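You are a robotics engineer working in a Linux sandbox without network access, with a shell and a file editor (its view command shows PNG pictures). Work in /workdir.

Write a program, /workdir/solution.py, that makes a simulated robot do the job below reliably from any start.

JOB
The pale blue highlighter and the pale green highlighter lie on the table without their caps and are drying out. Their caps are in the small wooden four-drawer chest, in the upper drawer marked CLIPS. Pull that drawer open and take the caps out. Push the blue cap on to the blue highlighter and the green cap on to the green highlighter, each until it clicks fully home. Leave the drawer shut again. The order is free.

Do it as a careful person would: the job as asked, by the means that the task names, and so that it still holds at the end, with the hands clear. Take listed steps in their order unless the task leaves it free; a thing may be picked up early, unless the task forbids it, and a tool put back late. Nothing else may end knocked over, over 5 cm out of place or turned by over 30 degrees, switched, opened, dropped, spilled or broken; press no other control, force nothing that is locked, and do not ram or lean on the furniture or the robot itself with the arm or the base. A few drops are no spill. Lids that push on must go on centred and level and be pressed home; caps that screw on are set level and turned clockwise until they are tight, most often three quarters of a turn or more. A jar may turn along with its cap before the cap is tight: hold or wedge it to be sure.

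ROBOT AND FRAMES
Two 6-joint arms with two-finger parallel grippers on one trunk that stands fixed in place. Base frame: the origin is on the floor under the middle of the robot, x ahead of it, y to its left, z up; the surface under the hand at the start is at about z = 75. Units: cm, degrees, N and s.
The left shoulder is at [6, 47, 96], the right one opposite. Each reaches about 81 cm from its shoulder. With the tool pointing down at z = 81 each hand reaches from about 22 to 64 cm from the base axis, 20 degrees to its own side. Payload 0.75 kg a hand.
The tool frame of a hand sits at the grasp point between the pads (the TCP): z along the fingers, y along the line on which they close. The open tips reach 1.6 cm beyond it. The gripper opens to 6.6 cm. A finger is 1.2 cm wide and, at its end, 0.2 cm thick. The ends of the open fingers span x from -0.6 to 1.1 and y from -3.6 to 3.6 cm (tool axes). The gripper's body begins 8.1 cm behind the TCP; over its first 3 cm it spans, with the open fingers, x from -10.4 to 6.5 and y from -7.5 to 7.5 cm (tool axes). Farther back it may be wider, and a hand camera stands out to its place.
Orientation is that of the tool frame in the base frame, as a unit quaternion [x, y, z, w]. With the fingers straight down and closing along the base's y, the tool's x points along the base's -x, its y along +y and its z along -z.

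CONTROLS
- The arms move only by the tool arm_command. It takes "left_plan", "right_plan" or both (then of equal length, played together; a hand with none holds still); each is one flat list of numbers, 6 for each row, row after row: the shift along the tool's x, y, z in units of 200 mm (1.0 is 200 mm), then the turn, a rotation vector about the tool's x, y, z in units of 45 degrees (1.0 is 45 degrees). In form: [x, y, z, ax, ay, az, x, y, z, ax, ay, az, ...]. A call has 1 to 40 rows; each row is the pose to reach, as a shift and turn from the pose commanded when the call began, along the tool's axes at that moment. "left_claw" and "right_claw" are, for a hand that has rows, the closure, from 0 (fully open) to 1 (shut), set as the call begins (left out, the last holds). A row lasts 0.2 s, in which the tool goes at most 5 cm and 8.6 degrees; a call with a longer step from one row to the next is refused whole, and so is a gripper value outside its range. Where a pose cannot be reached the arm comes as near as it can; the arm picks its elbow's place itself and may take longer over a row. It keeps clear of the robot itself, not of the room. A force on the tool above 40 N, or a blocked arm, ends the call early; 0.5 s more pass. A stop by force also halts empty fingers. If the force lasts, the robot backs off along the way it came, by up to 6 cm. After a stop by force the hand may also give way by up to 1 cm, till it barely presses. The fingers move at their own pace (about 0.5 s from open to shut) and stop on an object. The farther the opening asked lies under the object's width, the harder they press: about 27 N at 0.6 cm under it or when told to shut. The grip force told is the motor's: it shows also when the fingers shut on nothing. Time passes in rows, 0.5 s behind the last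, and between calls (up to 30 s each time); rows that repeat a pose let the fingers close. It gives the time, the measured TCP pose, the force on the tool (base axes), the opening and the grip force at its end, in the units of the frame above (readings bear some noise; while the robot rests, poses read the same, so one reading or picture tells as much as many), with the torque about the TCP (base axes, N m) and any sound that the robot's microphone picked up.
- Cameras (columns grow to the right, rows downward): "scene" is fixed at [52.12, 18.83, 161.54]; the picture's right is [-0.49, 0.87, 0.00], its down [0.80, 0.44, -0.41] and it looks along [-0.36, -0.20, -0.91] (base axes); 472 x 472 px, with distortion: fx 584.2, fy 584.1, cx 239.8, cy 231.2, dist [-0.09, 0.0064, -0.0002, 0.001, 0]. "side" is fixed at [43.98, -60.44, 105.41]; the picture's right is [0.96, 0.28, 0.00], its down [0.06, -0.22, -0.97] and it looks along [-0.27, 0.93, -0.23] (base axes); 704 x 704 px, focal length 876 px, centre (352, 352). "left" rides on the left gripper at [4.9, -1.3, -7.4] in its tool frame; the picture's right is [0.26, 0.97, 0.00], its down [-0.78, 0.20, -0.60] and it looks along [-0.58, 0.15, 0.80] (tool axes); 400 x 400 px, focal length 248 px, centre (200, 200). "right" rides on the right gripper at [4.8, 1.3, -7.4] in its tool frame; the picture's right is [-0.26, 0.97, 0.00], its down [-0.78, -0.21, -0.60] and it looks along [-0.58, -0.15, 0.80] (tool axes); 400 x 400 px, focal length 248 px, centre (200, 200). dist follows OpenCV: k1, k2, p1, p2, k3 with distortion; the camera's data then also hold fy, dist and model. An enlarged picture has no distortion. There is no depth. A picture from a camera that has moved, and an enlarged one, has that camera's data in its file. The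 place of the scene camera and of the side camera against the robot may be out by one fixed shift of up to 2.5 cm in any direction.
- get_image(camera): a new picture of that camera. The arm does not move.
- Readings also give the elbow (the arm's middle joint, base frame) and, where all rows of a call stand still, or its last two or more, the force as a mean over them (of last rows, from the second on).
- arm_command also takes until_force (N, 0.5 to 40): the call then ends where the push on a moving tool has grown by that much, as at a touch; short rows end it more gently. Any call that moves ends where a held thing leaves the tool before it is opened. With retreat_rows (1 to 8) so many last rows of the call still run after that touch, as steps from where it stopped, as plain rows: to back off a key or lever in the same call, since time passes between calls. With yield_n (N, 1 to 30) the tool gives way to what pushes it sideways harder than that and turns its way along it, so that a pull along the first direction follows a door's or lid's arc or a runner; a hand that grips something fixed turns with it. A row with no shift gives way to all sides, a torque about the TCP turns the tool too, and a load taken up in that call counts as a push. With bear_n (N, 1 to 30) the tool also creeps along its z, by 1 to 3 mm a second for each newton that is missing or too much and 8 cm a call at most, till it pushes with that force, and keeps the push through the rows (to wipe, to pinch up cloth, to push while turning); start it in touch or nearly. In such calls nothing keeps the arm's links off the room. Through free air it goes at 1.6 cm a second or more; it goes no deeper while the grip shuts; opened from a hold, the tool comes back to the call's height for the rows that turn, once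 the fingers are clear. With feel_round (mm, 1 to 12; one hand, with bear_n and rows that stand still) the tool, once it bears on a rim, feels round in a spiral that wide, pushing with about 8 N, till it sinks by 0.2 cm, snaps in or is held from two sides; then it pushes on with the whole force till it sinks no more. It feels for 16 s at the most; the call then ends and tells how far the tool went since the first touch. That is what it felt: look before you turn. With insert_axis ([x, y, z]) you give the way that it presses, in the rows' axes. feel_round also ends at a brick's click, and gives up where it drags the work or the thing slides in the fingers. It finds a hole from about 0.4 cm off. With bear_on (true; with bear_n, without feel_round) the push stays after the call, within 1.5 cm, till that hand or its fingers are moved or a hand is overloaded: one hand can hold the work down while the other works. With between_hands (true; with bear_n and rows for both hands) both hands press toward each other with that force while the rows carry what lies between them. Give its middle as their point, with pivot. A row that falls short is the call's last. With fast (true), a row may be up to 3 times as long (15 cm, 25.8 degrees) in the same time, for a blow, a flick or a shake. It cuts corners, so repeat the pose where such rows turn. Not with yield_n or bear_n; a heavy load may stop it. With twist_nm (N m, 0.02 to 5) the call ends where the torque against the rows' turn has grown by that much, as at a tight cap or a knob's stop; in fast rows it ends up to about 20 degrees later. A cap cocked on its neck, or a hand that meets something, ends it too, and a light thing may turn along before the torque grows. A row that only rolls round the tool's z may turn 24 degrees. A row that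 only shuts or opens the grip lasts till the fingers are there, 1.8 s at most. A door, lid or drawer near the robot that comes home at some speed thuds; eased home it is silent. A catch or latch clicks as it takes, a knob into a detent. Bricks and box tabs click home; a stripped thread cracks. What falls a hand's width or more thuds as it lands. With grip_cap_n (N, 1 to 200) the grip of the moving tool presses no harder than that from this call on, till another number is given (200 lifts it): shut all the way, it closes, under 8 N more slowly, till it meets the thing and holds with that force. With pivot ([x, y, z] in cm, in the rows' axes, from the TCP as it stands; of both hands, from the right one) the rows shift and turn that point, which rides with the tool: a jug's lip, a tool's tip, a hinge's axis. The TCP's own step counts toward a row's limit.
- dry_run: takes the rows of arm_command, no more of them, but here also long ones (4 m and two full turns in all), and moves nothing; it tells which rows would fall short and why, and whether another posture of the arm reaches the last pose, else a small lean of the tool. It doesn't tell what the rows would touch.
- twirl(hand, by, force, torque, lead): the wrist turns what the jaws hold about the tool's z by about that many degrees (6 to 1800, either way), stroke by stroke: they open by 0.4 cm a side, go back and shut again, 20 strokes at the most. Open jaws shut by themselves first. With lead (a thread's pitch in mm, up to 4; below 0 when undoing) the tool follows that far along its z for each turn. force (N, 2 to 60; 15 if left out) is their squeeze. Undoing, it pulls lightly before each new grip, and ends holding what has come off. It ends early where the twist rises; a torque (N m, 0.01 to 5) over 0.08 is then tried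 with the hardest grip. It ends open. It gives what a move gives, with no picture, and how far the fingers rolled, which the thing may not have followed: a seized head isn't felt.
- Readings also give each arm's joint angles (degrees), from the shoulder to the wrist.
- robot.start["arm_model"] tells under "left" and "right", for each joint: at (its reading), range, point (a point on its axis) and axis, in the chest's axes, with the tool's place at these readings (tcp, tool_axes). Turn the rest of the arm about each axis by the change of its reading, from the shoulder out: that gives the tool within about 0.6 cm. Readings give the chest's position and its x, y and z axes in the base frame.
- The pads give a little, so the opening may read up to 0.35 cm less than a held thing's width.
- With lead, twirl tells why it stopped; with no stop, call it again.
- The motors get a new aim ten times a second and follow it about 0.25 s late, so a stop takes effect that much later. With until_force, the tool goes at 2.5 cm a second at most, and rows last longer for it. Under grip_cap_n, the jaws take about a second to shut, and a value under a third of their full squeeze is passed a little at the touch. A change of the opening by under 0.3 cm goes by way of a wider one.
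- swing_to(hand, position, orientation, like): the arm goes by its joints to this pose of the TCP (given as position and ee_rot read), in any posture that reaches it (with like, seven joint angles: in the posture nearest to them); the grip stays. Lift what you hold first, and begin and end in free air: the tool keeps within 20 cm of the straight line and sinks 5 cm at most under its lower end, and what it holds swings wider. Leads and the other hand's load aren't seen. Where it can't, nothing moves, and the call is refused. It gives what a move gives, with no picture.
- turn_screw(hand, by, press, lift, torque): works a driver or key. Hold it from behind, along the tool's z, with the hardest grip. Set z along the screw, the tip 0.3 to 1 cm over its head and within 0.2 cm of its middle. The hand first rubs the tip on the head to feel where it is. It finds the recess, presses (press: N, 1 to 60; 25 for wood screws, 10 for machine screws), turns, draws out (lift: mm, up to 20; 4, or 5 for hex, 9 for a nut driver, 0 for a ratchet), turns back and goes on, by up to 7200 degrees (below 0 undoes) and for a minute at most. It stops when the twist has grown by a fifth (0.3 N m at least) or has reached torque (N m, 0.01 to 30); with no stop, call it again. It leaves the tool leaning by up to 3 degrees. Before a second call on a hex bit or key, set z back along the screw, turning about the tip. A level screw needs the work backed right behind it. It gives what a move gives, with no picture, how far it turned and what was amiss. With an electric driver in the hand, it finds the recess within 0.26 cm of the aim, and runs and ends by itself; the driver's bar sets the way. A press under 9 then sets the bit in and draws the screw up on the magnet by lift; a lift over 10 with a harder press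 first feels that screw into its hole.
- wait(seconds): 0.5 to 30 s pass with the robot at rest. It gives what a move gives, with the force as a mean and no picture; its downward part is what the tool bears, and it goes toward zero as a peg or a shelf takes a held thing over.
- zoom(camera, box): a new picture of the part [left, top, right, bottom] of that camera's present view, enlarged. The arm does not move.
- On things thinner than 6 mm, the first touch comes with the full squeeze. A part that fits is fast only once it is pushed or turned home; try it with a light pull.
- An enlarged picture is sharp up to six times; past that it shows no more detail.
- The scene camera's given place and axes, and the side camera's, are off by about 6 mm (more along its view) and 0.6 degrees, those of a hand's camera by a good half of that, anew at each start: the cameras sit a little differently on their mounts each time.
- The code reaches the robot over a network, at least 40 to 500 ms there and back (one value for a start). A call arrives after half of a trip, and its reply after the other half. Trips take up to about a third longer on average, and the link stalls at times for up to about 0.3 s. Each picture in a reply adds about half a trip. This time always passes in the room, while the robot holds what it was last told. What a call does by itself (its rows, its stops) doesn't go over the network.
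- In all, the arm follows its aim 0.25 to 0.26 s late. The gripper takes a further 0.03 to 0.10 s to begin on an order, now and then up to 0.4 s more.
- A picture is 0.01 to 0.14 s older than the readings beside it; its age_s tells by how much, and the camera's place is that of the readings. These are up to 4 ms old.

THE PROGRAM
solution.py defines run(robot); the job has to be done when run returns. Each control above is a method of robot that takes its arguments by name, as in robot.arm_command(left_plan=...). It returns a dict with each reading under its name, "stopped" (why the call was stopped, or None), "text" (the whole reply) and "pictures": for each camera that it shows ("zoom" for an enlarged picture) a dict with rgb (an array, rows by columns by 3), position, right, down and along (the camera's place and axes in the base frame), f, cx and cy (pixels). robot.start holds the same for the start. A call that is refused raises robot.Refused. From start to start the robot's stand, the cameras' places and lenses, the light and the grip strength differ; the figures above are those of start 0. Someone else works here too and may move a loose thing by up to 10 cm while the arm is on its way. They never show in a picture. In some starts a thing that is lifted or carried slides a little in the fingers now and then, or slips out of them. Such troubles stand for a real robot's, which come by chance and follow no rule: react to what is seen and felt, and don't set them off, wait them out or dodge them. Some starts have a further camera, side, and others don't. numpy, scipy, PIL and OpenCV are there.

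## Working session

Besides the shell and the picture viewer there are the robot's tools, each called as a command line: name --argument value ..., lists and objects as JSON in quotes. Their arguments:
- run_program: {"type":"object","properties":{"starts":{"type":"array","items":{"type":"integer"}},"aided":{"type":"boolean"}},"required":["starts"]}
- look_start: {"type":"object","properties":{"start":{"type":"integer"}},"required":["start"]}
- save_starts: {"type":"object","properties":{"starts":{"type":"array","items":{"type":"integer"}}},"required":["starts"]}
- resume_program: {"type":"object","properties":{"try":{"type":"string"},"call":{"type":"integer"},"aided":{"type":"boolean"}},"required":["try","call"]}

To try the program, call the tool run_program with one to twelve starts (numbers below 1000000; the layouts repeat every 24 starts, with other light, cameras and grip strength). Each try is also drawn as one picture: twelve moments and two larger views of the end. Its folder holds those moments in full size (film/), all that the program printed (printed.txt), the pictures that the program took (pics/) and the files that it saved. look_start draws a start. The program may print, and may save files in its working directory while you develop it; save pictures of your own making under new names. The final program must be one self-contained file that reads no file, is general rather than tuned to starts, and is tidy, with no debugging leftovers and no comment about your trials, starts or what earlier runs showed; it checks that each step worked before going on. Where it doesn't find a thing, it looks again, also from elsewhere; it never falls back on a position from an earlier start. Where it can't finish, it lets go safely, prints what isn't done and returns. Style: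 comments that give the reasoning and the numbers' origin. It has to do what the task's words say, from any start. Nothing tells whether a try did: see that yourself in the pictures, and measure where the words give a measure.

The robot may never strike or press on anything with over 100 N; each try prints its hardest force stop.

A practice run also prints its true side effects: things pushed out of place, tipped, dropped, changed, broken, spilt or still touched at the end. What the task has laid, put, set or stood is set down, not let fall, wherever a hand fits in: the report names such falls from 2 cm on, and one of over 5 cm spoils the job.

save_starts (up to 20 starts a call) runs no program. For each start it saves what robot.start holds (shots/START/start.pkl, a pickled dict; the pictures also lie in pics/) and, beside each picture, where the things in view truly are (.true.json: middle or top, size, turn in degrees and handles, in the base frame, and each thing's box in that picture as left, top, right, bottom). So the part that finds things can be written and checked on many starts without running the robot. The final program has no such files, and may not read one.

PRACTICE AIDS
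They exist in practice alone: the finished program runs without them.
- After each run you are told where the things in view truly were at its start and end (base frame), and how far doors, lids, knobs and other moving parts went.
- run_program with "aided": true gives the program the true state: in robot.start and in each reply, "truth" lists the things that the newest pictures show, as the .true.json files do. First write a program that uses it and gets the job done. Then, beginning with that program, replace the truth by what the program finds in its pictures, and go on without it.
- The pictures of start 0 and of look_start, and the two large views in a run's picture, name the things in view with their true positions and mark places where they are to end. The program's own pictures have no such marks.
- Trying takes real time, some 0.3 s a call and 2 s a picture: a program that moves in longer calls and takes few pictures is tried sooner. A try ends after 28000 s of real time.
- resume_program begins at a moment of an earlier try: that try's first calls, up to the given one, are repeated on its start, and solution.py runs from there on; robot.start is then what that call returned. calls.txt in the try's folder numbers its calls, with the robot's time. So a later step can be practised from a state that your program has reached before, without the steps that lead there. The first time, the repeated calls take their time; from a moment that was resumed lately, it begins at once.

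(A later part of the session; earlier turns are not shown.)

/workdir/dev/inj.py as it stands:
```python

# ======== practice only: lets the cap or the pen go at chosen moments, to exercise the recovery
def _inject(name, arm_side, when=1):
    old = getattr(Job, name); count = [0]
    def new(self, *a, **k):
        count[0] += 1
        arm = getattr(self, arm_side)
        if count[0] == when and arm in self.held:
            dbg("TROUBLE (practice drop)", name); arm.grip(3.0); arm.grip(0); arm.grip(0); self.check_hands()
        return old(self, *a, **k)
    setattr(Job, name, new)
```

run_program --starts '[1,5,8,9,12]' --aided true

```text
start 1: the program ran to its end; ended at 791 s after 547 calls; force stops 0; side effects: none; picture: runs/024_start1/film.png
truly, at the start (base frame, cm): clips drawer middle [39.8, 10.6, 85.0], slid to 0.03 (shut 0.0, open 11.0); highlighter middle [28.0, -9.4, 75.6], turned -90.0 degrees; highlighter middle [38.0, -9.4, 75.6], turned -90.0 degrees; dial middle [41.0, 22.2, 94.8], turned to 0.0 degrees (shut 0.0, open 355.0); timer middle [41.0, 22.2, 91.7], turned -90.0 degrees; tapes drawer middle [39.8, 22.8, 85.0], slid to 0.04 (shut 0.0, open 11.0); trinket dish middle [41.0, 11.7, 91.2], turned -90.0 degrees; desk chest middle [41.0, 16.7, 82.5], turned -90.0 degrees; erasers drawer middle [39.8, 22.8, 77.8], slid to 0.0 (shut 0.0, open 11.0); badges drawer middle [39.8, 10.6, 77.8], slid to 0.0 (shut 0.0, open 11.0); tape dispenser middle [61.0, 16.5, 78.6], turned -4.0 degrees; zebra bookmark middle [53.3, -12.2, 76.5], turned -90.0 degrees; rubber stamp middle [50.0, 49.0, 78.9], turned -90.0 degrees; bird bookmark middle [55.2, -6.6, 76.5], turned -90.0 degrees; wrapped craft mat middle [53.1, -23.9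, 75.1], turned -91.0 degrees; wrapped notebook middle [57.4, -10.1, 75.8], turned -90.0 degrees
truly, at the end (base frame, cm): clips drawer middle [29.6, 10.2, 85.0], slid to 10.98 (shut 0.0, open 11.0); highlighter middle [28.0, -9.6, 75.6], turned -179.0 degrees; highlighter middle [37.5, -9.4, 75.6], turned -44.0 degrees; highlighter cap middle [28.1, -4.2, 75.6], turned 178.0 degrees; zebra bookmark middle [53.3, -12.2, 76.5], turned -90.0 degrees; bird bookmark middle [55.2, -6.6, 76.5], turned -90.0 degrees; trinket dish middle [41.5, 12.1, 91.2], turned -87.0 degrees; badges drawer middle [40.3, 10.9, 77.8], slid to 0.24 (shut 0.0, open 11.0); wrapped notebook middle [57.4, -10.1, 75.8], turned -90.0 degrees; wrapped craft mat middle [53.1, -23.9, 75.1], turned -91.0 degrees; glitter pen middle [56.8, -19.2, 75.6], turned 180.0 degrees; desk chest middle [41.3, 17.1, 82.5], turned -86.0 degrees; pencil middle [59.2, -18.2, 75.4], turned -180.0 degrees; heart corner bookmark middle [63.1, -13.6, 76.6], turned -90.0 degrees; glue tape roller middle [59.8, -23.3, 75.7], turned -90.0 degrees; metal feather bookmark middle [64.6, -7.4, 76.6], turned -90.0 degrees
truly, parts that move: clips drawer slides from 0 (shut) to 110 (open) mm: 0.3 at the start, -0 to 110 on the way, 109.8 at the end; dial turns from 0 (shut) to 355 (open) degrees: 0 at the start, 0 to 0 on the way, 0 at the end; tapes drawer slides from 0 (shut) to 110 (open) mm: 0.4 at the start, 0.1 to 1 on the way, 0.9 at the end; erasers drawer slides from 0 (shut) to 110 (open) mm: 0 at the start, 0 to 0.5 on the way, 0.4 at the end; badges drawer slides from 0 (shut) to 110 (open) mm: 0 at the start, 0 to 2.4 on the way, 2.4 at the end
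Setback: the green cap was not found.
Setback: something is in the fingers' way.
Setback: the green cap was not found.
Setback: the drawer has not gone all the way.
Setback: the chest is not where it was.
Setback: no chest with an upper drawer marked CLIPS was found.
Setback: no chest with an upper drawer marked CLIPS was found.
Setback: no chest with an upper drawer marked CLIPS was found.
Setback: no chest with an upper drawer marked CLIPS was found.
Setback: no chest with an upper drawer marked CLIPS was found.
Setback: no chest with an upper drawer marked CLIPS was found.
Setback: no chest with an upper drawer marked CLIPS was found.
Setback: no chest with an upper drawer marked CLIPS was found.
Setback: no chest with an upper drawer marked CLIPS was found.
Not done: the green highlighter is not capped; the drawer is not shut.

start 5: the program ran to its end; ended at 447 s after 315 calls; force stops 0; side effects: none; picture: runs/024_start5/film.png
truly, at the start (base frame, cm): clips drawer middle [44.7, 15.7, 85.0], slid to 0.03 (shut 0.0, open 11.0); highlighter middle [33.0, -4.3, 75.6], turned -90.0 degrees; highlighter middle [43.0, -4.3, 75.6], turned -90.0 degrees; dial middle [46.0, 27.2, 94.8], turned to 0.0 degrees (shut 0.0, open 355.0); timer middle [46.0, 27.2, 91.7], turned -90.0 degrees; trinket dish middle [46.0, 16.8, 91.2], turned -90.0 degrees; tapes drawer middle [44.7, 27.9, 85.0], slid to 0.04 (shut 0.0, open 11.0); desk chest middle [46.0, 21.7, 82.5], turned -90.0 degrees; erasers drawer middle [44.8, 27.8, 77.8], slid to 0.0 (shut 0.0, open 11.0); badges drawer middle [44.8, 15.6, 77.8], slid to 0.0 (shut 0.0, open 11.0); zebra bookmark middle [58.3, -7.1, 76.5], turned -90.0 degrees; bird bookmark middle [60.2, -1.5, 76.5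], turned -90.0 degrees; wrapped notebook middle [62.4, -5.1, 75.8], turned -90.0 degrees; wrapped craft mat middle [58.1, -18.9, 75.1], turned -91.0 degrees; glitter pen middle [61.8, -14.2, 75.6], turned 180.0 degrees; pencil middle [64.2, -13.2, 75.4], turned -180.0 degrees
truly, at the end (base frame, cm): clips drawer middle [44.7, 15.6, 85.0], slid to 0.0 (shut 0.0, open 11.0); highlighter middle [33.1, -4.3, 75.6], turned -4.0 degrees; highlighter middle [43.3, -4.5, 75.6], turned -3.0 degrees; trinket dish middle [45.9, 16.7, 91.2], turned -90.0 degrees; timer middle [45.9, 27.2, 91.7], turned -90.0 degrees; dial middle [45.9, 27.2, 94.8], turned to 0.0 degrees (shut 0.0, open 355.0); desk chest middle [45.9, 21.7, 82.5], turned -90.0 degrees; badges drawer middle [44.7, 15.6, 77.8], slid to 0.01 (shut 0.0, open 11.0); tapes drawer middle [44.7, 27.8, 85.0], slid to 0.04 (shut 0.0, open 11.0); highlighter cap middle [33.4, 1.0, 75.6], turned -3.0 degrees; highlighter cap middle [43.5, 0.9, 75.6], turned -2.0 degrees; erasers drawer middle [44.8, 27.8, 77.8], slid to 0.0 (shut 0.0, open 11.0); zebra bookmark middle [58.3, -7.1, 76.5], turned -90.0 degrees; bird bookmark middle [60.2, -1.5, 76.5], turned -90.0 degrees; wrapped notebook middle [62.4, -5.1, 75.8], turned -90.0 degrees; wrapped craft mat middle [58.1, -18.9, 75.1], turned -91.0 degrees
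truly, parts that move: clips drawer slides from 0 (shut) to 110 (open) mm: 0.3 at the start, -0 to 109.6 on the way, 0 at the end; dial turns from 0 (shut) to 355 (open) degrees: 0 at the start, 0 to 0 on the way, 0 at the end; tapes drawer slides from 0 (shut) to 110 (open) mm: 0.4 at the start, 0.4 to 0.4 on the way, 0.4 at the end; erasers drawer slides from 0 (shut) to 110 (open) mm: 0 at the start, 0 to 0.1 on the way, 0 at the end; badges drawer slides from 0 (shut) to 110 (open) mm: 0 at the start, 0 to 0.1 on the way, 0.1 at the end
Setback: the cameras have lost sight of pen or cap.
Both caps are on and the drawer is shut.

start 8: the program ran to its end; ended at 385 s after 292 calls; force stops 0; side effects: none; picture: runs/024_start8/film.png
truly, at the start (base frame, cm): clips drawer middle [44.8, 5.6, 85.0], slid to 0.03 (shut 0.0, open 11.0); highlighter middle [33.0, -14.4, 75.6], turned -90.0 degrees; highlighter middle [43.0, -14.4, 75.6], turned -90.0 degrees; dial middle [46.0, 17.2, 94.8], turned to 0.0 degrees (shut 0.0, open 355.0); timer middle [46.0, 17.2, 91.7], turned -90.0 degrees; trinket dish middle [46.0, 6.7, 91.2], turned -90.0 degrees; tapes drawer middle [44.7, 17.8, 85.0], slid to 0.04 (shut 0.0, open 11.0); desk chest middle [46.0, 11.7, 82.5], turned -90.0 degrees; wrapped craft mat middle [58.1, -28.9, 75.1], turned -91.0 degrees; zebra bookmark middle [58.3, -17.2, 76.5], turned -90.0 degrees; erasers drawer middle [44.8, 17.8, 77.8], slid to 0.0 (shut 0.0, open 11.0); badges drawer middle [44.8, 5.6, 77.8], slid to 0.0 (shut 0.0, open 11.0); glitter pen middle [61.8, -24.2, 75.6], turned 180.0 degrees; bear sticky note pack middle [57.6, -38.0, 75.2], turned -90.0 degrees; pencil middle [64.2, -23.2, 75.4],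 turned -180.0 degrees; glue tape roller middle [64.8, -28.3, 75.7], turned -90.0 degrees
truly, at the end (base frame, cm): clips drawer middle [44.8, 5.6, 85.0], slid to 0.0 (shut 0.0, open 11.0); highlighter middle [32.9, -14.3, 75.6], turned -176.0 degrees; highlighter middle [42.8, -13.8, 75.6], turned -3.0 degrees; trinket dish middle [46.0, 6.7, 91.2], turned -90.0 degrees; timer middle [45.9, 17.2, 91.7], turned -90.0 degrees; dial middle [45.9, 17.2, 94.8], turned to 0.0 degrees (shut 0.0, open 355.0); desk chest middle [46.0, 11.7, 82.5], turned -90.0 degrees; tapes drawer middle [44.7, 17.8, 85.0], slid to 0.04 (shut 0.0, open 11.0); badges drawer middle [44.8, 5.6, 77.8], slid to 0.0 (shut 0.0, open 11.0); erasers drawer middle [44.8, 17.8, 77.8], slid to 0.01 (shut 0.0, open 11.0); highlighter cap middle [32.8, -9.0, 75.6], turned 173.0 degrees; highlighter cap middle [42.8, -8.4, 75.6], turned 3.0 degrees; zebra bookmark middle [58.3, -17.2, 76.5], turned -90.0 degrees; bird bookmark middle [60.2, -11.6, 76.5], turned -90.0 degrees; wrapped craft mat middle [58.1, -28.9, 75.1], turned -91.0 degrees; glitter pen middle [61.8, -24.2, 75.6], turned 180.0 degrees
truly, parts that move: clips drawer slides from 0 (shut) to 110 (open) mm: 0.3 at the start, -0 to 108.1 on the way, 0 at the end; dial turns from 0 (shut) to 355 (open) degrees: 0 at the start, 0 to 0 on the way, 0 at the end; tapes drawer slides from 0 (shut) to 110 (open) mm: 0.4 at the start, 0.4 to 0.4 on the way, 0.4 at the end; erasers drawer slides from 0 (shut) to 110 (open) mm: 0 at the start, 0 to 0.1 on the way, 0.1 at the end; badges drawer slides from 0 (shut) to 110 (open) mm: 0 at the start, 0 to 0 on the way, 0 at the end
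Both caps are on and the drawer is shut.

start 9: the program ran to its end; ended at 381 s after 285 calls; force stops 0; side effects: none; picture: runs/024_start9/film.png
truly, at the start (base frame, cm): clips drawer middle [44.8, 10.6, 85.0], slid to 0.03 (shut 0.0, open 11.0); highlighter middle [33.0, -9.4, 75.6], turned -90.0 degrees; highlighter middle [43.0, -9.4, 75.6], turned -90.0 degrees; dial middle [46.0, 22.2, 94.8], turned to 0.0 degrees (shut 0.0, open 355.0); timer middle [46.0, 22.2, 91.7], turned -90.0 degrees; trinket dish middle [46.0, 11.7, 91.2], turned -90.0 degrees; tapes drawer middle [44.8, 22.8, 85.0], slid to 0.04 (shut 0.0, open 11.0); desk chest middle [46.0, 16.7, 82.5], turned -90.0 degrees; erasers drawer middle [44.8, 22.8, 77.8], slid to 0.0 (shut 0.0, open 11.0); badges drawer middle [44.8, 10.6, 77.8], slid to 0.0 (shut 0.0, open 11.0); tape dispenser middle [66.0, 16.5, 78.6], turned -4.0 degrees; letter scale tare button middle [62.9, 47.5, 76.9], slid to -0.0 (shut 0.0, open 0.2); bird bookmark middle [60.2, -6.6, 76.5], turned -90.0 degrees; zebra bookmark middle [58.3, -12.2, 76.5], turned -90.0 degrees; ink pad middle [75.0, 26.6, 75.8], turned -90.0 degrees
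truly, at the end (base frame, cm): clips drawer middle [44.7, 10.5, 85.0], slid to 0.0 (shut 0.0, open 11.0); highlighter middle [32.8, -9.2, 75.6], turned -1.0 degrees; highlighter middle [43.2, -8.9, 75.6], turned 180.0 degrees; trinket dish middle [45.8, 11.7, 91.2], turned -89.0 degrees; timer middle [45.7, 22.1, 91.7], turned -90.0 degrees; dial middle [45.7, 22.1, 94.8], turned to 0.0 degrees (shut 0.0, open 355.0); desk chest middle [45.8, 16.6, 82.5], turned -89.0 degrees; tapes drawer middle [44.5, 22.7, 85.0], slid to 0.03 (shut 0.0, open 11.0); badges drawer middle [44.6, 10.5, 77.8], slid to 0.06 (shut 0.0, open 11.0); erasers drawer middle [44.5, 22.7, 77.8], slid to 0.01 (shut 0.0, open 11.0); highlighter cap middle [32.9, -3.8, 75.6], turned 0.0 degrees; highlighter cap middle [43.2, -3.6, 75.6], turned 178.0 degrees; zebra bookmark middle [58.3, -12.2, 76.5], turned -90.0 degrees; bird bookmark middle [60.2, -6.6, 76.5], turned -90.0 degrees; wrapped craft mat middle [58.1, -23.9, 75.1], turned -91.0 degrees; wrapped notebook middle [62.4, -10.1, 75.8], turned -90.0 degrees
truly, parts that move: clips drawer slides from 0 (shut) to 110 (open) mm: 0.3 at the start, -0 to 110 on the way, 0 at the end; dial turns from 0 (shut) to 355 (open) degrees: 0 at the start, 0 to 0 on the way, 0 at the end; tapes drawer slides from 0 (shut) to 110 (open) mm: 0.4 at the start, 0.3 to 0.4 on the way, 0.3 at the end; erasers drawer slides from 0 (shut) to 110 (open) mm: 0 at the start, 0 to 0.1 on the way, 0.1 at the end; badges drawer slides from 0 (shut) to 110 (open) mm: 0 at the start, 0 to 0.6 on the way, 0.6 at the end; letter scale tare button slides from 0 (shut) to 2 (open) mm: -0 at the start, -0 to -0 on the way, -0 at the end
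Setback: there is no room for the fingers.
Both caps are on and the drawer is shut.

start 12: the program ran to its end; ended at 413 s after 268 calls; force stops 0; side effects: none; picture: runs/024_start12/film.png
truly, at the start (base frame, cm): clips drawer middle [49.8, 10.6, 85.0], slid to 0.03 (shut 0.0, open 11.0); highlighter middle [38.0, -9.4, 75.6], turned -90.0 degrees; highlighter middle [48.0, -9.4, 75.6], turned -90.0 degrees; dial middle [51.0, 22.2, 94.8], turned to 0.0 degrees (shut 0.0, open 355.0); timer middle [51.0, 22.2, 91.7], turned -90.0 degrees; trinket dish middle [51.0, 11.7, 91.2], turned -90.0 degrees; tapes drawer middle [49.8, 22.8, 85.0], slid to 0.04 (shut 0.0, open 11.0); desk chest middle [51.0, 16.7, 82.5], turned -90.0 degrees; erasers drawer middle [49.8, 22.8, 77.8], slid to 0.0 (shut 0.0, open 11.0); badges drawer middle [49.8, 10.6, 77.8], slid to 0.0 (shut 0.0, open 11.0); zebra bookmark middle [63.3, -12.2, 76.5], turned -90.0 degrees; bird bookmark middle [65.2, -6.6, 76.5], turned -90.0 degrees; wrapped craft mat middle [63.1, -23.9, 75.1], turned -91.0 degrees; wrapped notebook middle [67.4, -10.1, 75.8], turned -90.0 degrees; glitter pen middle [66.8, -19.2, 75.6], turned 180.0 degrees; tape dispenser middle [71.0, 16.5, 78.6], turned -4.0 degrees
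truly, at the end (base frame, cm): clips drawer middle [49.9, 10.5, 85.0], slid to 0.0 (shut 0.0, open 11.0); highlighter middle [38.4, -9.0, 75.6], turned -1.0 degrees; highlighter middle [48.0, -9.6, 75.6], turned -3.0 degrees; trinket dish middle [51.1, 11.6, 91.2], turned -89.0 degrees; timer middle [51.0, 22.1, 91.7], turned -89.0 degrees; dial middle [51.0, 22.1, 94.8], turned to 0.0 degrees (shut 0.0, open 355.0); desk chest middle [51.0, 16.6, 82.5], turned -89.0 degrees; tapes drawer middle [49.8, 22.7, 85.0], slid to 0.03 (shut 0.0, open 11.0); badges drawer middle [49.9, 10.5, 77.8], slid to 0.02 (shut 0.0, open 11.0); highlighter cap middle [38.4, -3.6, 75.6], turned -1.0 degrees; erasers drawer middle [49.8, 22.7, 77.8], slid to 0.0 (shut 0.0, open 11.0); highlighter cap middle [48.2, -4.2, 75.6], turned -2.0 degrees; zebra bookmark middle [63.3, -12.2, 76.5], turned -90.0 degrees; bird bookmark middle [65.2, -6.6, 76.5], turned -90.0 degrees; wrapped notebook middle [67.4, -10.1, 75.8], turned -90.0 degrees; glitter pen middle [66.8, -19.2, 75.6], turned 180.0 degrees
truly, parts that move: clips drawer slides from 0 (shut) to 110 (open) mm: 0.3 at the start, -0 to 110 on the way, 0 at the end; dial turns from 0 (shut) to 355 (open) degrees: 0 at the start, 0 to 0 on the way, 0 at the end; tapes drawer slides from 0 (shut) to 110 (open) mm: 0.4 at the start, 0.3 to 0.4 on the way, 0.3 at the end; erasers drawer slides from 0 (shut) to 110 (open) mm: 0 at the start, 0 to 0 on the way, 0 at the end; badges drawer slides from 0 (shut) to 110 (open) mm: 0 at the start, 0 to 0.2 on the way, 0.2 at the end
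Both caps are on and the drawer is shut.
```

```bash
cd /workdir; ls dev runs | head -100; wc -l dev/p*.py; cat dev/mk.sh dev/s.sh dev/d.sh; dev/s.sh 024
```

```text
dev:
crop.py
d.sh
e1.py
e10.py
e2.py
e3.py
e4.py
e5.py
e6.py
e7.py
e8.py
e9.py
g1.py
g2.py
g3.py
g4.py
g5.py
geo.py
hooks.py
inj.py
kin.py
lib0.py
mk.sh
mont.py
off.py
old_p6_a.py
old_p6_b.py
old_p6_c.py
p0_geom.py
p1_fit.py
p2_shapes.py
p3_arm.py
p4_find.py
p5_plan.py
p6_task.py
rp.py
s.sh
shapefit.py
t1.py
t10.py
t11.py
t12.py
t13.py
t14.py
t15.py
t16.py
t17.py
t18.py
t19.py
t2.py
t20.py
t21.py
t22.py
t23.py
t24.py
t25.py
t26.py
t27.py
t28.py
t29.py
t3.py
t4.py
t5.py
t6.py
t7.py
t8.py
t9.py
viz.py

runs:
002_start1
004_start0
005_start0
006_start0
007_start0
008_start0
009_start0
009_start1
010_start1
010_start2
010_start3
010_start4
010_start6
010_start8
011_start1
011_start2
011_start4
012_start1
012_start2
013_start2
014_start2
015_start2
016_start2
017_start2
018_start2
019_start0
019_start1
019_start2
020_start0
   67 dev/p0_geom.py
  258 dev/p1_fit.py
   56 dev/p2_shapes.py
  230 dev/p3_arm.py
  206 dev/p4_find.py
   93 dev/p5_plan.py
  700 dev/p6_task.py
 1610 total
#!/bin/bash
cd /workdir/dev; cat p0_geom.py p1_fit.py p2_shapes.py p3_arm.py p4_find.py p5_plan.py p6_task.py hooks.py inj.py > ../solution.py; for l in "$@"; do echo "$l" >> ../solution.py; done; python3 -m py_compile ../solution.py && wc -l ../solution.py
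#!/bin/bash
# short account of each start of a run
for d in /workdir/runs/$1_*; do echo "== $(basename $d) $(tail -1 $d/calls.txt)"; grep -h "TROUBLE\|STOP\|SOUND\|Error\|laid" $d/dbg.txt | sed 's/  */ /g' | cut -c1-${2:-230}; done
#!/bin/bash
# usage: d.sh run [first line] [last line] [width]
sed -n "${2:-1},${3:-9999}p" /workdir/runs/$1/dbg.txt | sed 's/np.float64//g; s/np.float32//g; s/np.int64//g; s/  */ /g; s/\(TROUBLE[^[]*\)\[\[.*/\1/' | cut -c1-${4:-170}
== 024_start1 547 790.8 s get_image
[127 t=160] SOUND heard snap
[151 t=197] laid [-0.13 -1.28 0.26]
[229 t=312] TROUBLE the green cap was not found [[28.0, -9.6, 75.6, -179.0, 90], [37.9, -9.1, 75.6, -91.0, 90]]
[281 t=382] TROUBLE something is in the fingers' way [[28.0, -9.6, 75.6, -179.0, 90], [37.7, -9.3, 78.3, 5.0, 90], [28.1, -4.2, 75.6, 178.0, 90], [31.4, 6.4, 85.0, -86.0, 0]]
[332 t=458] SOUND heard thud
[342 t=472] TROUBLE the green cap was not found [[28.0, -9.6, 75.6, -179.0, 90], [37.6, -9.2, 75.6, -91.0, 90]]
[381 t=525] TROUBLE the drawer has not gone all the way [[28.0, -9.6, 75.6, -179.0, 90], [37.7, -8.9, 78.5, 80.0, 90], [28.1, -4.2, 75.6, 178.0, 90], [30.8, 6.2, 85.0, -84.0, 0]]
[387 t=533] TROUBLE the chest is not where it was [[28.0, -9.6, 75.6, -179.0, 90], [37.6, -9.0, 78.1, 57.0, 90], [28.1, -4.2, 75.6, 178.0, 90], [30.8, 6.2, 85.0, -84.0, 0]]
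[404 t=558] TROUBLE no chest with an upper drawer marked CLIPS was found [[28.0, -9.6, 75.6, -179.0, 90], [37.3, -9.3, 77.5, 53.0, 91], [28.1, -4.2, 75.6, 178.0, 90]]
[421 t=586] TROUBLE no chest with an upper drawer marked CLIPS was found [[28.0, -9.6, 75.6, -179.0, 90], [37.1, -9.6, 76.8, 52.0, 92], [28.1, -4.2, 75.6, 178.0, 90]]
[438 t=613] TROUBLE no chest with an upper drawer marked CLIPS was found [[28.0, -9.6, 75.6, -179.0, 90], [36.8, -9.9, 76.2, 52.0, 92], [28.1, -4.2, 75.6, 178.0, 90]]
[455 t=640] TROUBLE no chest with an upper drawer marked CLIPS was found [[28.0, -9.6, 75.6, -179.0, 90], [36.7, -10.0, 75.7, 48.0, 92], [28.1, -4.2, 75.6, 178.0, 90]]
[472 t=667] TROUBLE no chest with an upper drawer marked CLIPS was found [[28.0, -9.6, 75.6, -179.0, 90], [36.7, -10.0, 75.7, 37.0, 91], [28.1, -4.2, 75.6, 178.0, 90]]
[496 t=709] TROUBLE no chest with an upper drawer marked CLIPS was found [[28.0, -9.6, 75.6, -179.0, 90], [37.5, -9.4, 75.6, -44.0, 90], [28.1, -4.2, 75.6, 178.0, 90]]
[513 t=736] TROUBLE no chest with an upper drawer marked CLIPS was found [[28.0, -9.6, 75.6, -179.0, 90], [37.5, -9.4, 75.6, -44.0, 90], [28.1, -4.2, 75.6, 178.0, 90]]
[530 t=763] TROUBLE no chest with an upper drawer marked CLIPS was found [[28.0, -9.6, 75.6, -179.0, 90], [37.5, -9.4, 75.6, -44.0, 90], [28.1, -4.2, 75.6, 178.0, 90]]
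[547 t=791] TROUBLE no chest with an upper drawer marked CLIPS was found [[28.0, -9.6, 75.6, -179.0, 90], [37.5, -9.4, 75.6, -44.0, 90], [28.1, -4.2, 75.6, 178.0, 90]]
== 024_start12 268 412.5 s get_image
[123 t=179] SOUND heard snap
[148 t=222] laid [1.55 1.25 0.3 ]
[228 t=342] SOUND heard snap
[249 t=380] laid [ 0.86 -0.05 0.67]
[264 t=406] SOUND heard thud
== 024_start5 315 446.3 s get_image
[123 t=167] SOUND heard snap
[148 t=208] laid [ 1.07 -1.58 -0.11]
[203 t=290] TROUBLE lost [0.91 0.66 0.36 0.83]
[204 t=294] TROUBLE the cameras have lost sight of pen or cap [[33.1, -4.3, 75.6, -4.0, 90], [30.7, -0.8, 86.5, -91.0, 52], [33.9, 11.3, 94.0, 87.0, 51], [33.4, 1.0, 75.6, -3.0, 90]]
[270 t=373] SOUND heard snap
[295 t=414] laid [ 0.93 -1.27 0.32]
[311 t=441] SOUND heard thud
== 024_start8 292 385.2 s get_image
[149 t=179] SOUND heard snap
[173 t=217] laid [-0.84 0.34 0.39]
[248 t=317] SOUND heard snap
[273 t=356] laid [-0.73 0.74 0.41]
== 024_start9 285 380.4 s get_image
[124 t=159] SOUND heard snap
[148 t=197] laid [0.07 0.19 0.05]
[170 t=222] TROUBLE there is no room for the fingers [[32.8, -9.2, 75.6, -1.0, 90], [43.0, -9.5, 78.4, -2.0, 90], [32.9, -3.8, 75.6, 0.0, 90], [35.1, 6.0, 85.0, -89.0, 0]]
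[242 t=312] SOUND heard snap
[265 t=348] laid [ 0.49 -0.02 0.31]
```

```bash
cd /workdir; cat dev/p0_geom.py dev/p1_fit.py
```

```text
import copy

import cv2
import numpy as np
from scipy.ndimage import gaussian_filter1d, map_coordinates
from scipy.spatial import ConvexHull
from scipy.spatial.transform import Rotation

X, Y, Z = np.eye(3)


# ---------------------------------------------------------------- poses (4 x 4 matrices; cm, degrees)

def turn(vector):
    return Rotation.from_rotvec(vector, degrees=True).as_matrix()


def turn_vector(matrix):
    return Rotation.from_matrix(matrix).as_rotvec(degrees=True)


def unit(vector):
    return np.asarray(vector, float) / np.linalg.norm(vector)


def angle(a, b):
    return np.degrees(np.arccos(np.clip(unit(a) @ unit(b), -1, 1)))


def pose(position=(0, 0, 0), axes=np.eye(3)):
    result = np.eye(4)
    result[:3, :3], result[:3, 3] = axes, position
    return result


def inverse(frame):
    return pose(-frame[:3, :3].T @ frame[:3, 3], frame[:3, :3].T)


def carry(frame, points):
    """Points given in the frame, in the axes that the frame itself is given in."""
    return np.asarray(points, float) @ frame[:3, :3].T + frame[:3, 3]


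def moved(frame, shift, rotation=(0, 0, 0)):
    """The frame shifted, and turned about its own origin, both along the outer axes."""
    return pose(frame[:3, 3] + shift, turn(rotation) @ frame[:3, :3])


def nudged(frame, step):
    """The frame shifted by step[:3] and turned by step[3:6] along its own axes."""
    return frame @ pose(step[:3], turn(step[3:6]))


def difference(goal, frame):
    """The shift and the turn, as one vector of six, with which moved() takes the frame to the goal."""
    return np.r_[goal[:3, 3] - frame[:3, 3], turn_vector(goal[:3, :3] @ frame[:3, :3].T)]


def heading(vector):
    return np.degrees(np.arctan2(vector[1], vector[0]))


def hand_axes(yaw, lean):
    """Fingers down and closing along y, then leant with the tips forward, then turned about the vertical."""
    return turn(Z * yaw) @ turn(-Y * lean) @ np.diag([-1.0, 1.0, -1.0])


# ---------------------------------------------------------------- pictures and the fit of shapes to their edges

class Picture:
    """A picture with its camera; .frame has the columns right, down, along and place."""

    def __init__(self, data):
        u, _, v = np.linalg.svd(np.column_stack([data["right"], data["down"], data["along"]]))
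        self.frame = pose(data["position"], u @ v)
        self.f, self.centre = data["f"], np.array([data["cx"], data["cy"]])
        self.k1 = data["dist"][0] if "dist" in data else 0.0
        self.rgb = np.asarray(data["rgb"], np.float32)
        self.size = len(self.rgb)
        self.hidden = []  # convex solids that hide what lies behind them, in the frame's outer axes

    def without(self, solids):
        result = copy.copy(self)
        result.hidden = self.hidden + list(solids)
        return result

    def project(self, points):
        local = (np.asarray(points, float) - self.frame[:3, 3]) @ self.frame[:3, :3]
        flat = local[..., :2] / np.maximum(local[..., 2:], 0.5)
        if self.k1:
            flat = flat * (1 + self.k1 * np.minimum((flat ** 2).sum(-1, keepdims=True), 1.0))
        return flat * self.f + self.centre

    def ray(self, pixel):
        return unit(self.frame[:3, :3] @ np.r_[(np.asarray(pixel) - self.centre) / self.f, 1.0])

    def inside(self, pixels, margin=0):
        return ((pixels > margin) & (pixels < self.size - margin)).all(-1)

    def mask(self, solids, grow=0):
        result = np.zeros((self.size, self.size), np.uint8)
        for solid in solids:
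            hull = cv2.convexHull(np.round((self.project(solid) - 0.5) * 8).astype(np.int32))
            cv2.fillConvexPoly(result, hull, 1, shift=3)
        kernel = cv2.getStructuringElement(cv2.MORPH_ELLIPSE, (2 * abs(grow) + 1,) * 2)
        return (cv2.dilate if grow > 0 else cv2.erode)(result, kernel) > 0

    def resample(self, image, points):
        """What the image (of this picture's size) shows at a grid of points in space; 0 outside it."""
        pixels = (self.project(points) - 0.5).astype(np.float32)
        return cv2.remap(image.astype(np.float32), pixels[..., 0], pixels[..., 1], cv2.INTER_LINEAR)


def sample(image, pixels, order=1):
    return map_coordinates(image, [pixels[..., 1] - 0.5, pixels[..., 0] - 0.5], order=order, mode="nearest")


def outline(picture, solids, frame, spacing=4.0):
    """Points on the outline of convex solids given in the frame, with their outward normals in the picture."""
    hulls = []
    for solid in solids:
        pixels = picture.project(carry(frame, solid))
        order = cv2.convexHull(pixels.astype(np.float32), returnPoints=False).ravel()
        side = np.roll(pixels[order], -1, 0) - pixels[order]
        length = np.linalg.norm(side, axis=1) + 1e-9
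        hulls.append((solid[order], pixels[order], np.c_[side[:, 1], -side[:, 0]] / length[:, None], length))
    points, normals = [], []
    for corners, _, normal, length in hulls:
        ends = np.cumsum(length)
        along = np.arange(spacing / 2, ends[-1], max(spacing, ends[-1] / 600))
        k = np.searchsorted(ends, along)
        share = 1 - (ends[k] - along) / length[k]
        local = corners[k] + share[:, None] * (np.roll(corners, -1, 0)[k] - corners[k])
        pixels = picture.project(carry(frame, local))
        free = np.ones(len(k), bool)
        for other, other_pixels, other_normal, _ in hulls:
            if other is not corners:
                free &= ((pixels[:, None] - other_pixels) * other_normal).sum(-1).max(1) > 1.5
        points.append(local[free])
        normals.append(normal[k][free])
    return np.vstack(points), np.vstack(normals)


def wireframe(picture, solids, frame, spacing=4.0):
    """Like outline, but with the visible creases between facets too."""
    camera = carry(inverse(frame), picture.frame[:3, 3])
    hulls, ends = [ConvexHull(solid) for solid in solids], []
    for hull in hulls:
        facet, corner = np.nonzero(hull.neighbors > np.arange(len(hull.neighbors))[:, None])
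        pair = hull.equations[[facet, hull.neighbors[facet, corner]]]
        facing = (pair @ np.r_[camera, 1] > 0).sum(0)
        shown = (facing == 1) | (facing == 2) & ((pair[0, :, :3] * pair[1, :, :3]).sum(1) < 0.87)  # 30 degrees
        ends.append(hull.points[hull.simplices[facet[:, None], (corner[:, None] + (1, 2)) % 3]][shown])
    ends = np.vstack(ends)
    side = np.diff(picture.project(carry(frame, ends)), axis=1)[:, 0]
    length = np.linalg.norm(side, axis=1) + 1e-9
    total = np.cumsum(length)
    along = np.arange(spacing / 2, total[-1], max(spacing, total[-1] / 1200))
    k = np.searchsorted(total, along)
    points = ends[k, 1] + ((total[k] - along) / length[k])[:, None] * (ends[k, 0] - ends[k, 1])
    free = np.ones(len(k), bool)
    for hull in hulls:  # a point is hidden if its line of sight enters a solid, taken a hair smaller, before it
        near, far = (carry(pose(), at) @ hull.equations[:, :3].T + hull.equations[:, 3] + 0.01 for at in (camera, points))
        share = near / np.where(near == far, 1e-9, near - far)
        free &= np.where(near > far, share, 0).max(1) > np.where(near <= far, share, 1).min(1).clip(max=1)
    return points[free], (side[:, ::-1] * (1, -1) / length[:, None])[k][free]


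class Sight:
    """A shape in one picture, where a measure drawn from the colours falls off across the shape's outline."""

    lines = staticmethod(outline)

    def __init__(self, picture, solids, measure, contrast, margin=3):
        self.picture, self.solids, self.contrast = picture, solids, contrast
        self.image = measure(cv2.GaussianBlur(picture.rgb, (0, 0), 0.8))
        self.blocked = picture.mask(picture.hidden, margin)

    def fall(self, lines, side):
        """How steeply the measure falls along lines of points half a pixel apart, averaged to both sides."""
        profile = sum(sample(self.image, lines + k * side) for k in (-1, 0, 1)) / 3
        return -2 * gaussian_filter1d(profile, 1.5, axis=1, order=1, mode="nearest")

    def edges(self, frame, reach):
        """The shape's points in view, their normals, where the steepest fall near each lies, and if it is clear."""
        points, normals = self.lines(self.picture, self.solids, frame)
        pixels = self.picture.project(carry(frame, points))
        keep = self.picture.inside(pixels, 3) & ~sample(self.blocked, pixels, 0)
        points, normals, pixels = points[keep], normals[keep], pixels[keep]
        steps = np.arange(-reach - 2, reach + 2.01, 0.5)
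        line = pixels[:, None] + steps[:, None] * normals[:, None]
        fall = self.fall(line, normals[:, None, ::-1] * (1.5, -1.5))
        fall[sample(self.blocked, line, 0) | ~self.picture.inside(line, 1)] = 0
        peak = (fall >= np.roll(fall, 1, 1)) & (fall >= np.roll(fall, -1, 1)) & (np.abs(steps) <= reach)
        score = fall * peak * (1 - 0.5 * (steps / reach) ** 2)
        best, rows = np.clip(score.argmax(1), 1, len(steps) - 2), np.arange(len(points))
        before, top, after = (fall[rows, best + k] for k in (-1, 0, 1))
        offset = steps[best] + np.clip(0.25 * (before - after) / np.minimum(before - 2 * top + after, -1e-9), -0.5, 0.5)
        return points, normals, pixels + offset[:, None] * normals, (score[rows, best] > 0) & (top > self.contrast)

    def evidence(self, pixels, normals, blur):
        """How much each pixel looks like an edge with that normal, give or take blur pixels."""
        across = normals * max(2.5, blur)
        return np.clip(sample(self.image, pixels - across, 0) - sample(self.image, pixels + across, 0), 0, 20 * self.contrast)

    def scores(self, frame, shifts, step):
        """How well the shape fits in the frame after each of the shifts, which are step apart."""
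        points, normals = self.lines(self.picture, self.solids, frame, 7.0)
        pixels = self.picture.project(carry(frame, points) + shifts[:, None])
        evidence = self.evidence(pixels, normals, 0.8 * step * self.picture.f / np.linalg.norm((frame - self.picture.frame)[:3, 3]))
        return (evidence * (self.picture.inside(pixels) & ~sample(self.blocked, pixels, 0))).mean(-1)

    def sweep(self, guesses, axes, reach, step):
        """The guess that fits best once it is shifted by up to reach (three numbers) along the axes."""
        shifts = grid(reach, step) @ axes.T
        scores = np.array([self.scores(guess, shifts, min(step)) for guess in guesses])
        guess, shift = np.unravel_index(scores.argmax(), scores.shape)
        return moved(guesses[guess], shifts[shift])


class CloseSight(Sight):
    """A shape so near that its facets show. A shaded facet may be darker than what is behind it, and a crease stronger
    than the outline beside it; so all edges are modelled, and any change of colour across them counts."""

    lines = staticmethod(wireframe)

    def __init__(self, picture, solids):
        super().__init__(picture, solids, lambda rgb: np.stack([brightness(rgb), 1.5 * coolness(rgb)]), 0.012)
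        self.maps = {}

    def fall(self, lines, side):
        profiles = [sum(sample(image, lines + k * side) for k in (-1, 0, 1)) / 3 for image in self.image]
        return 2 * np.linalg.norm(gaussian_filter1d(np.array(profiles), 1.5, axis=2, order=1, mode="nearest"), axis=0)

    def evidence(self, pixels, normals, blur):
        size = int(np.clip(round(blur), 1, 6))
        if size not in self.maps:  # for each of 12 directions: the edges that face that way, weak ones nearly as strong
            down, right = np.gradient([cv2.GaussianBlur(image, (0, 0), 0.8) for image in self.image], axis=(1, 2))
            whole = np.sqrt((right ** 2 + down ** 2).sum(0)) + 1e-9
            parts = [np.linalg.norm(right * np.cos(way) + down * np.sin(way), axis=0) for way in np.arange(12) * np.pi / 12]
            self.maps[size] = np.array([cv2.GaussianBlur(cv2.dilate(((part / whole) ** 8 * whole ** 2 / (whole ** 2 + 0.025 ** 2)).astype(np.float32),
                                                                    np.ones((size // 2 * 2 + 1,) * 2)), (0, 0), size / 2) for part in parts])
        column, row = np.clip(pixels, 0, self.picture.size - 1).astype(int).transpose(2, 0, 1)
        return self.maps[size][np.round(np.arctan2(normals[:, 1], normals[:, 0]) * 12 / np.pi).astype(int) % 12, row, column] - 0.15


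def toward(picture, point):
    """Axes across and along the line of sight to the point."""
    ray = unit(point - picture.frame[:3, 3])
    across = unit(np.cross(picture.frame[:3, 1], ray))
    return np.column_stack([across, np.cross(ray, across), ray])


def grid(reach, step):
    return box(*(np.arange(-(far // near), far // near + 1) * near for far, near in zip(reach, step)))


class Fit:
    """Finds the numbers x that lay shapes on their edges.

    place(x) gives one frame for each sight; spread is how far each number is expected to lie from 0. For each
    sight .seen counts its outline points in view and .share tells which part of them has an edge within 1.5 px.
    """

    EDGE_NOISE = 2.0  # px; well over one point's scatter, since neighbours along an edge err together

    def __init__(self, sights, place, spread, reaches, start=None):
        spread = np.asarray(spread, float)
        x = np.zeros(len(spread)) if start is None else np.array(start, float)
        for reach in reaches:
            edges = [sight.edges(frame, reach) for sight, frame in zip(sights, place(x))]

            def misses(values):
                return np.concatenate([((sight.picture.project(carry(frame, points)) - found) * normals).sum(1)
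                                       for sight, frame, (points, normals, found, _) in zip(sights, place(values), edges)])

            clear = np.concatenate([edge[3] for edge in edges])
            miss = misses(x)
            slope = np.column_stack([(misses(x + step) - miss) / 1e-3 for step in np.diag(spread * 1e-3)])
            step = np.zeros(len(x))
            for width in np.geomspace(1.5 * reach, max(1.0, reach / 4), 6):
                weight = clear / (1 + ((miss + slope @ step) / width) ** 2) ** 2 / max(self.EDGE_NOISE, reach / 2) ** 2
                normal = slope.T @ (weight[:, None] * slope) + np.eye(len(x))
                step = -np.linalg.solve(normal, slope.T @ (weight * miss) + x / spread)
            x = x + step * spread
        good = np.split(clear & (np.abs(misses(x)) < 1.5), np.cumsum([len(edge[0]) for edge in edges])[:-1])
        self.x, self.frames = x, place(x)
        self.doubt = np.sqrt(np.diag(np.linalg.inv(normal))) * spread
        self.seen = np.array([len(part) for part in good])
        self.share = np.array([part.sum() / max(len(part), 1) for part in good])


def brightness(rgb):
    return np.log(rgb.mean(-1) + 12)


def darkness(rgb):
    return -brightness(rgb)


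def blueness(rgb):
    """Wood and brass reflect little blue, so paper and pale plastic stand out against them in it."""
    return np.log(rgb[..., 2] + 12)


def woodness(rgb):
    """Red less blue, against the brightness round about: a ratio pixel by pixel would shift blurred edges."""
    return (rgb[..., 0] - rgb[..., 2]) / cv2.GaussianBlur(rgb[..., 0] + rgb[..., 2] + 20, (0, 0), 8)


def coolness(rgb):
    """Pale blue and pale green against wood, however each is shaded."""
    return np.log((rgb[..., 1] + rgb[..., 2]) / 2 + 8) - np.log(rgb[..., 0] + 8)


def paleness(rgb):
    """Pens and caps against the dark table as well as against wood and floor tiles."""
    return brightness(rgb) + 1.5 * coolness(rgb)


def narrowing(picture, point, slack):
    """Reaches for a fit, in px: from what a slack of so many cm comes to at that point, down to 3."""
    widest = max(slack * picture.f / np.linalg.norm(point - picture.frame[:3, 3]), 3)
    return np.r_[np.geomspace(widest, 3, 6), 3]
```

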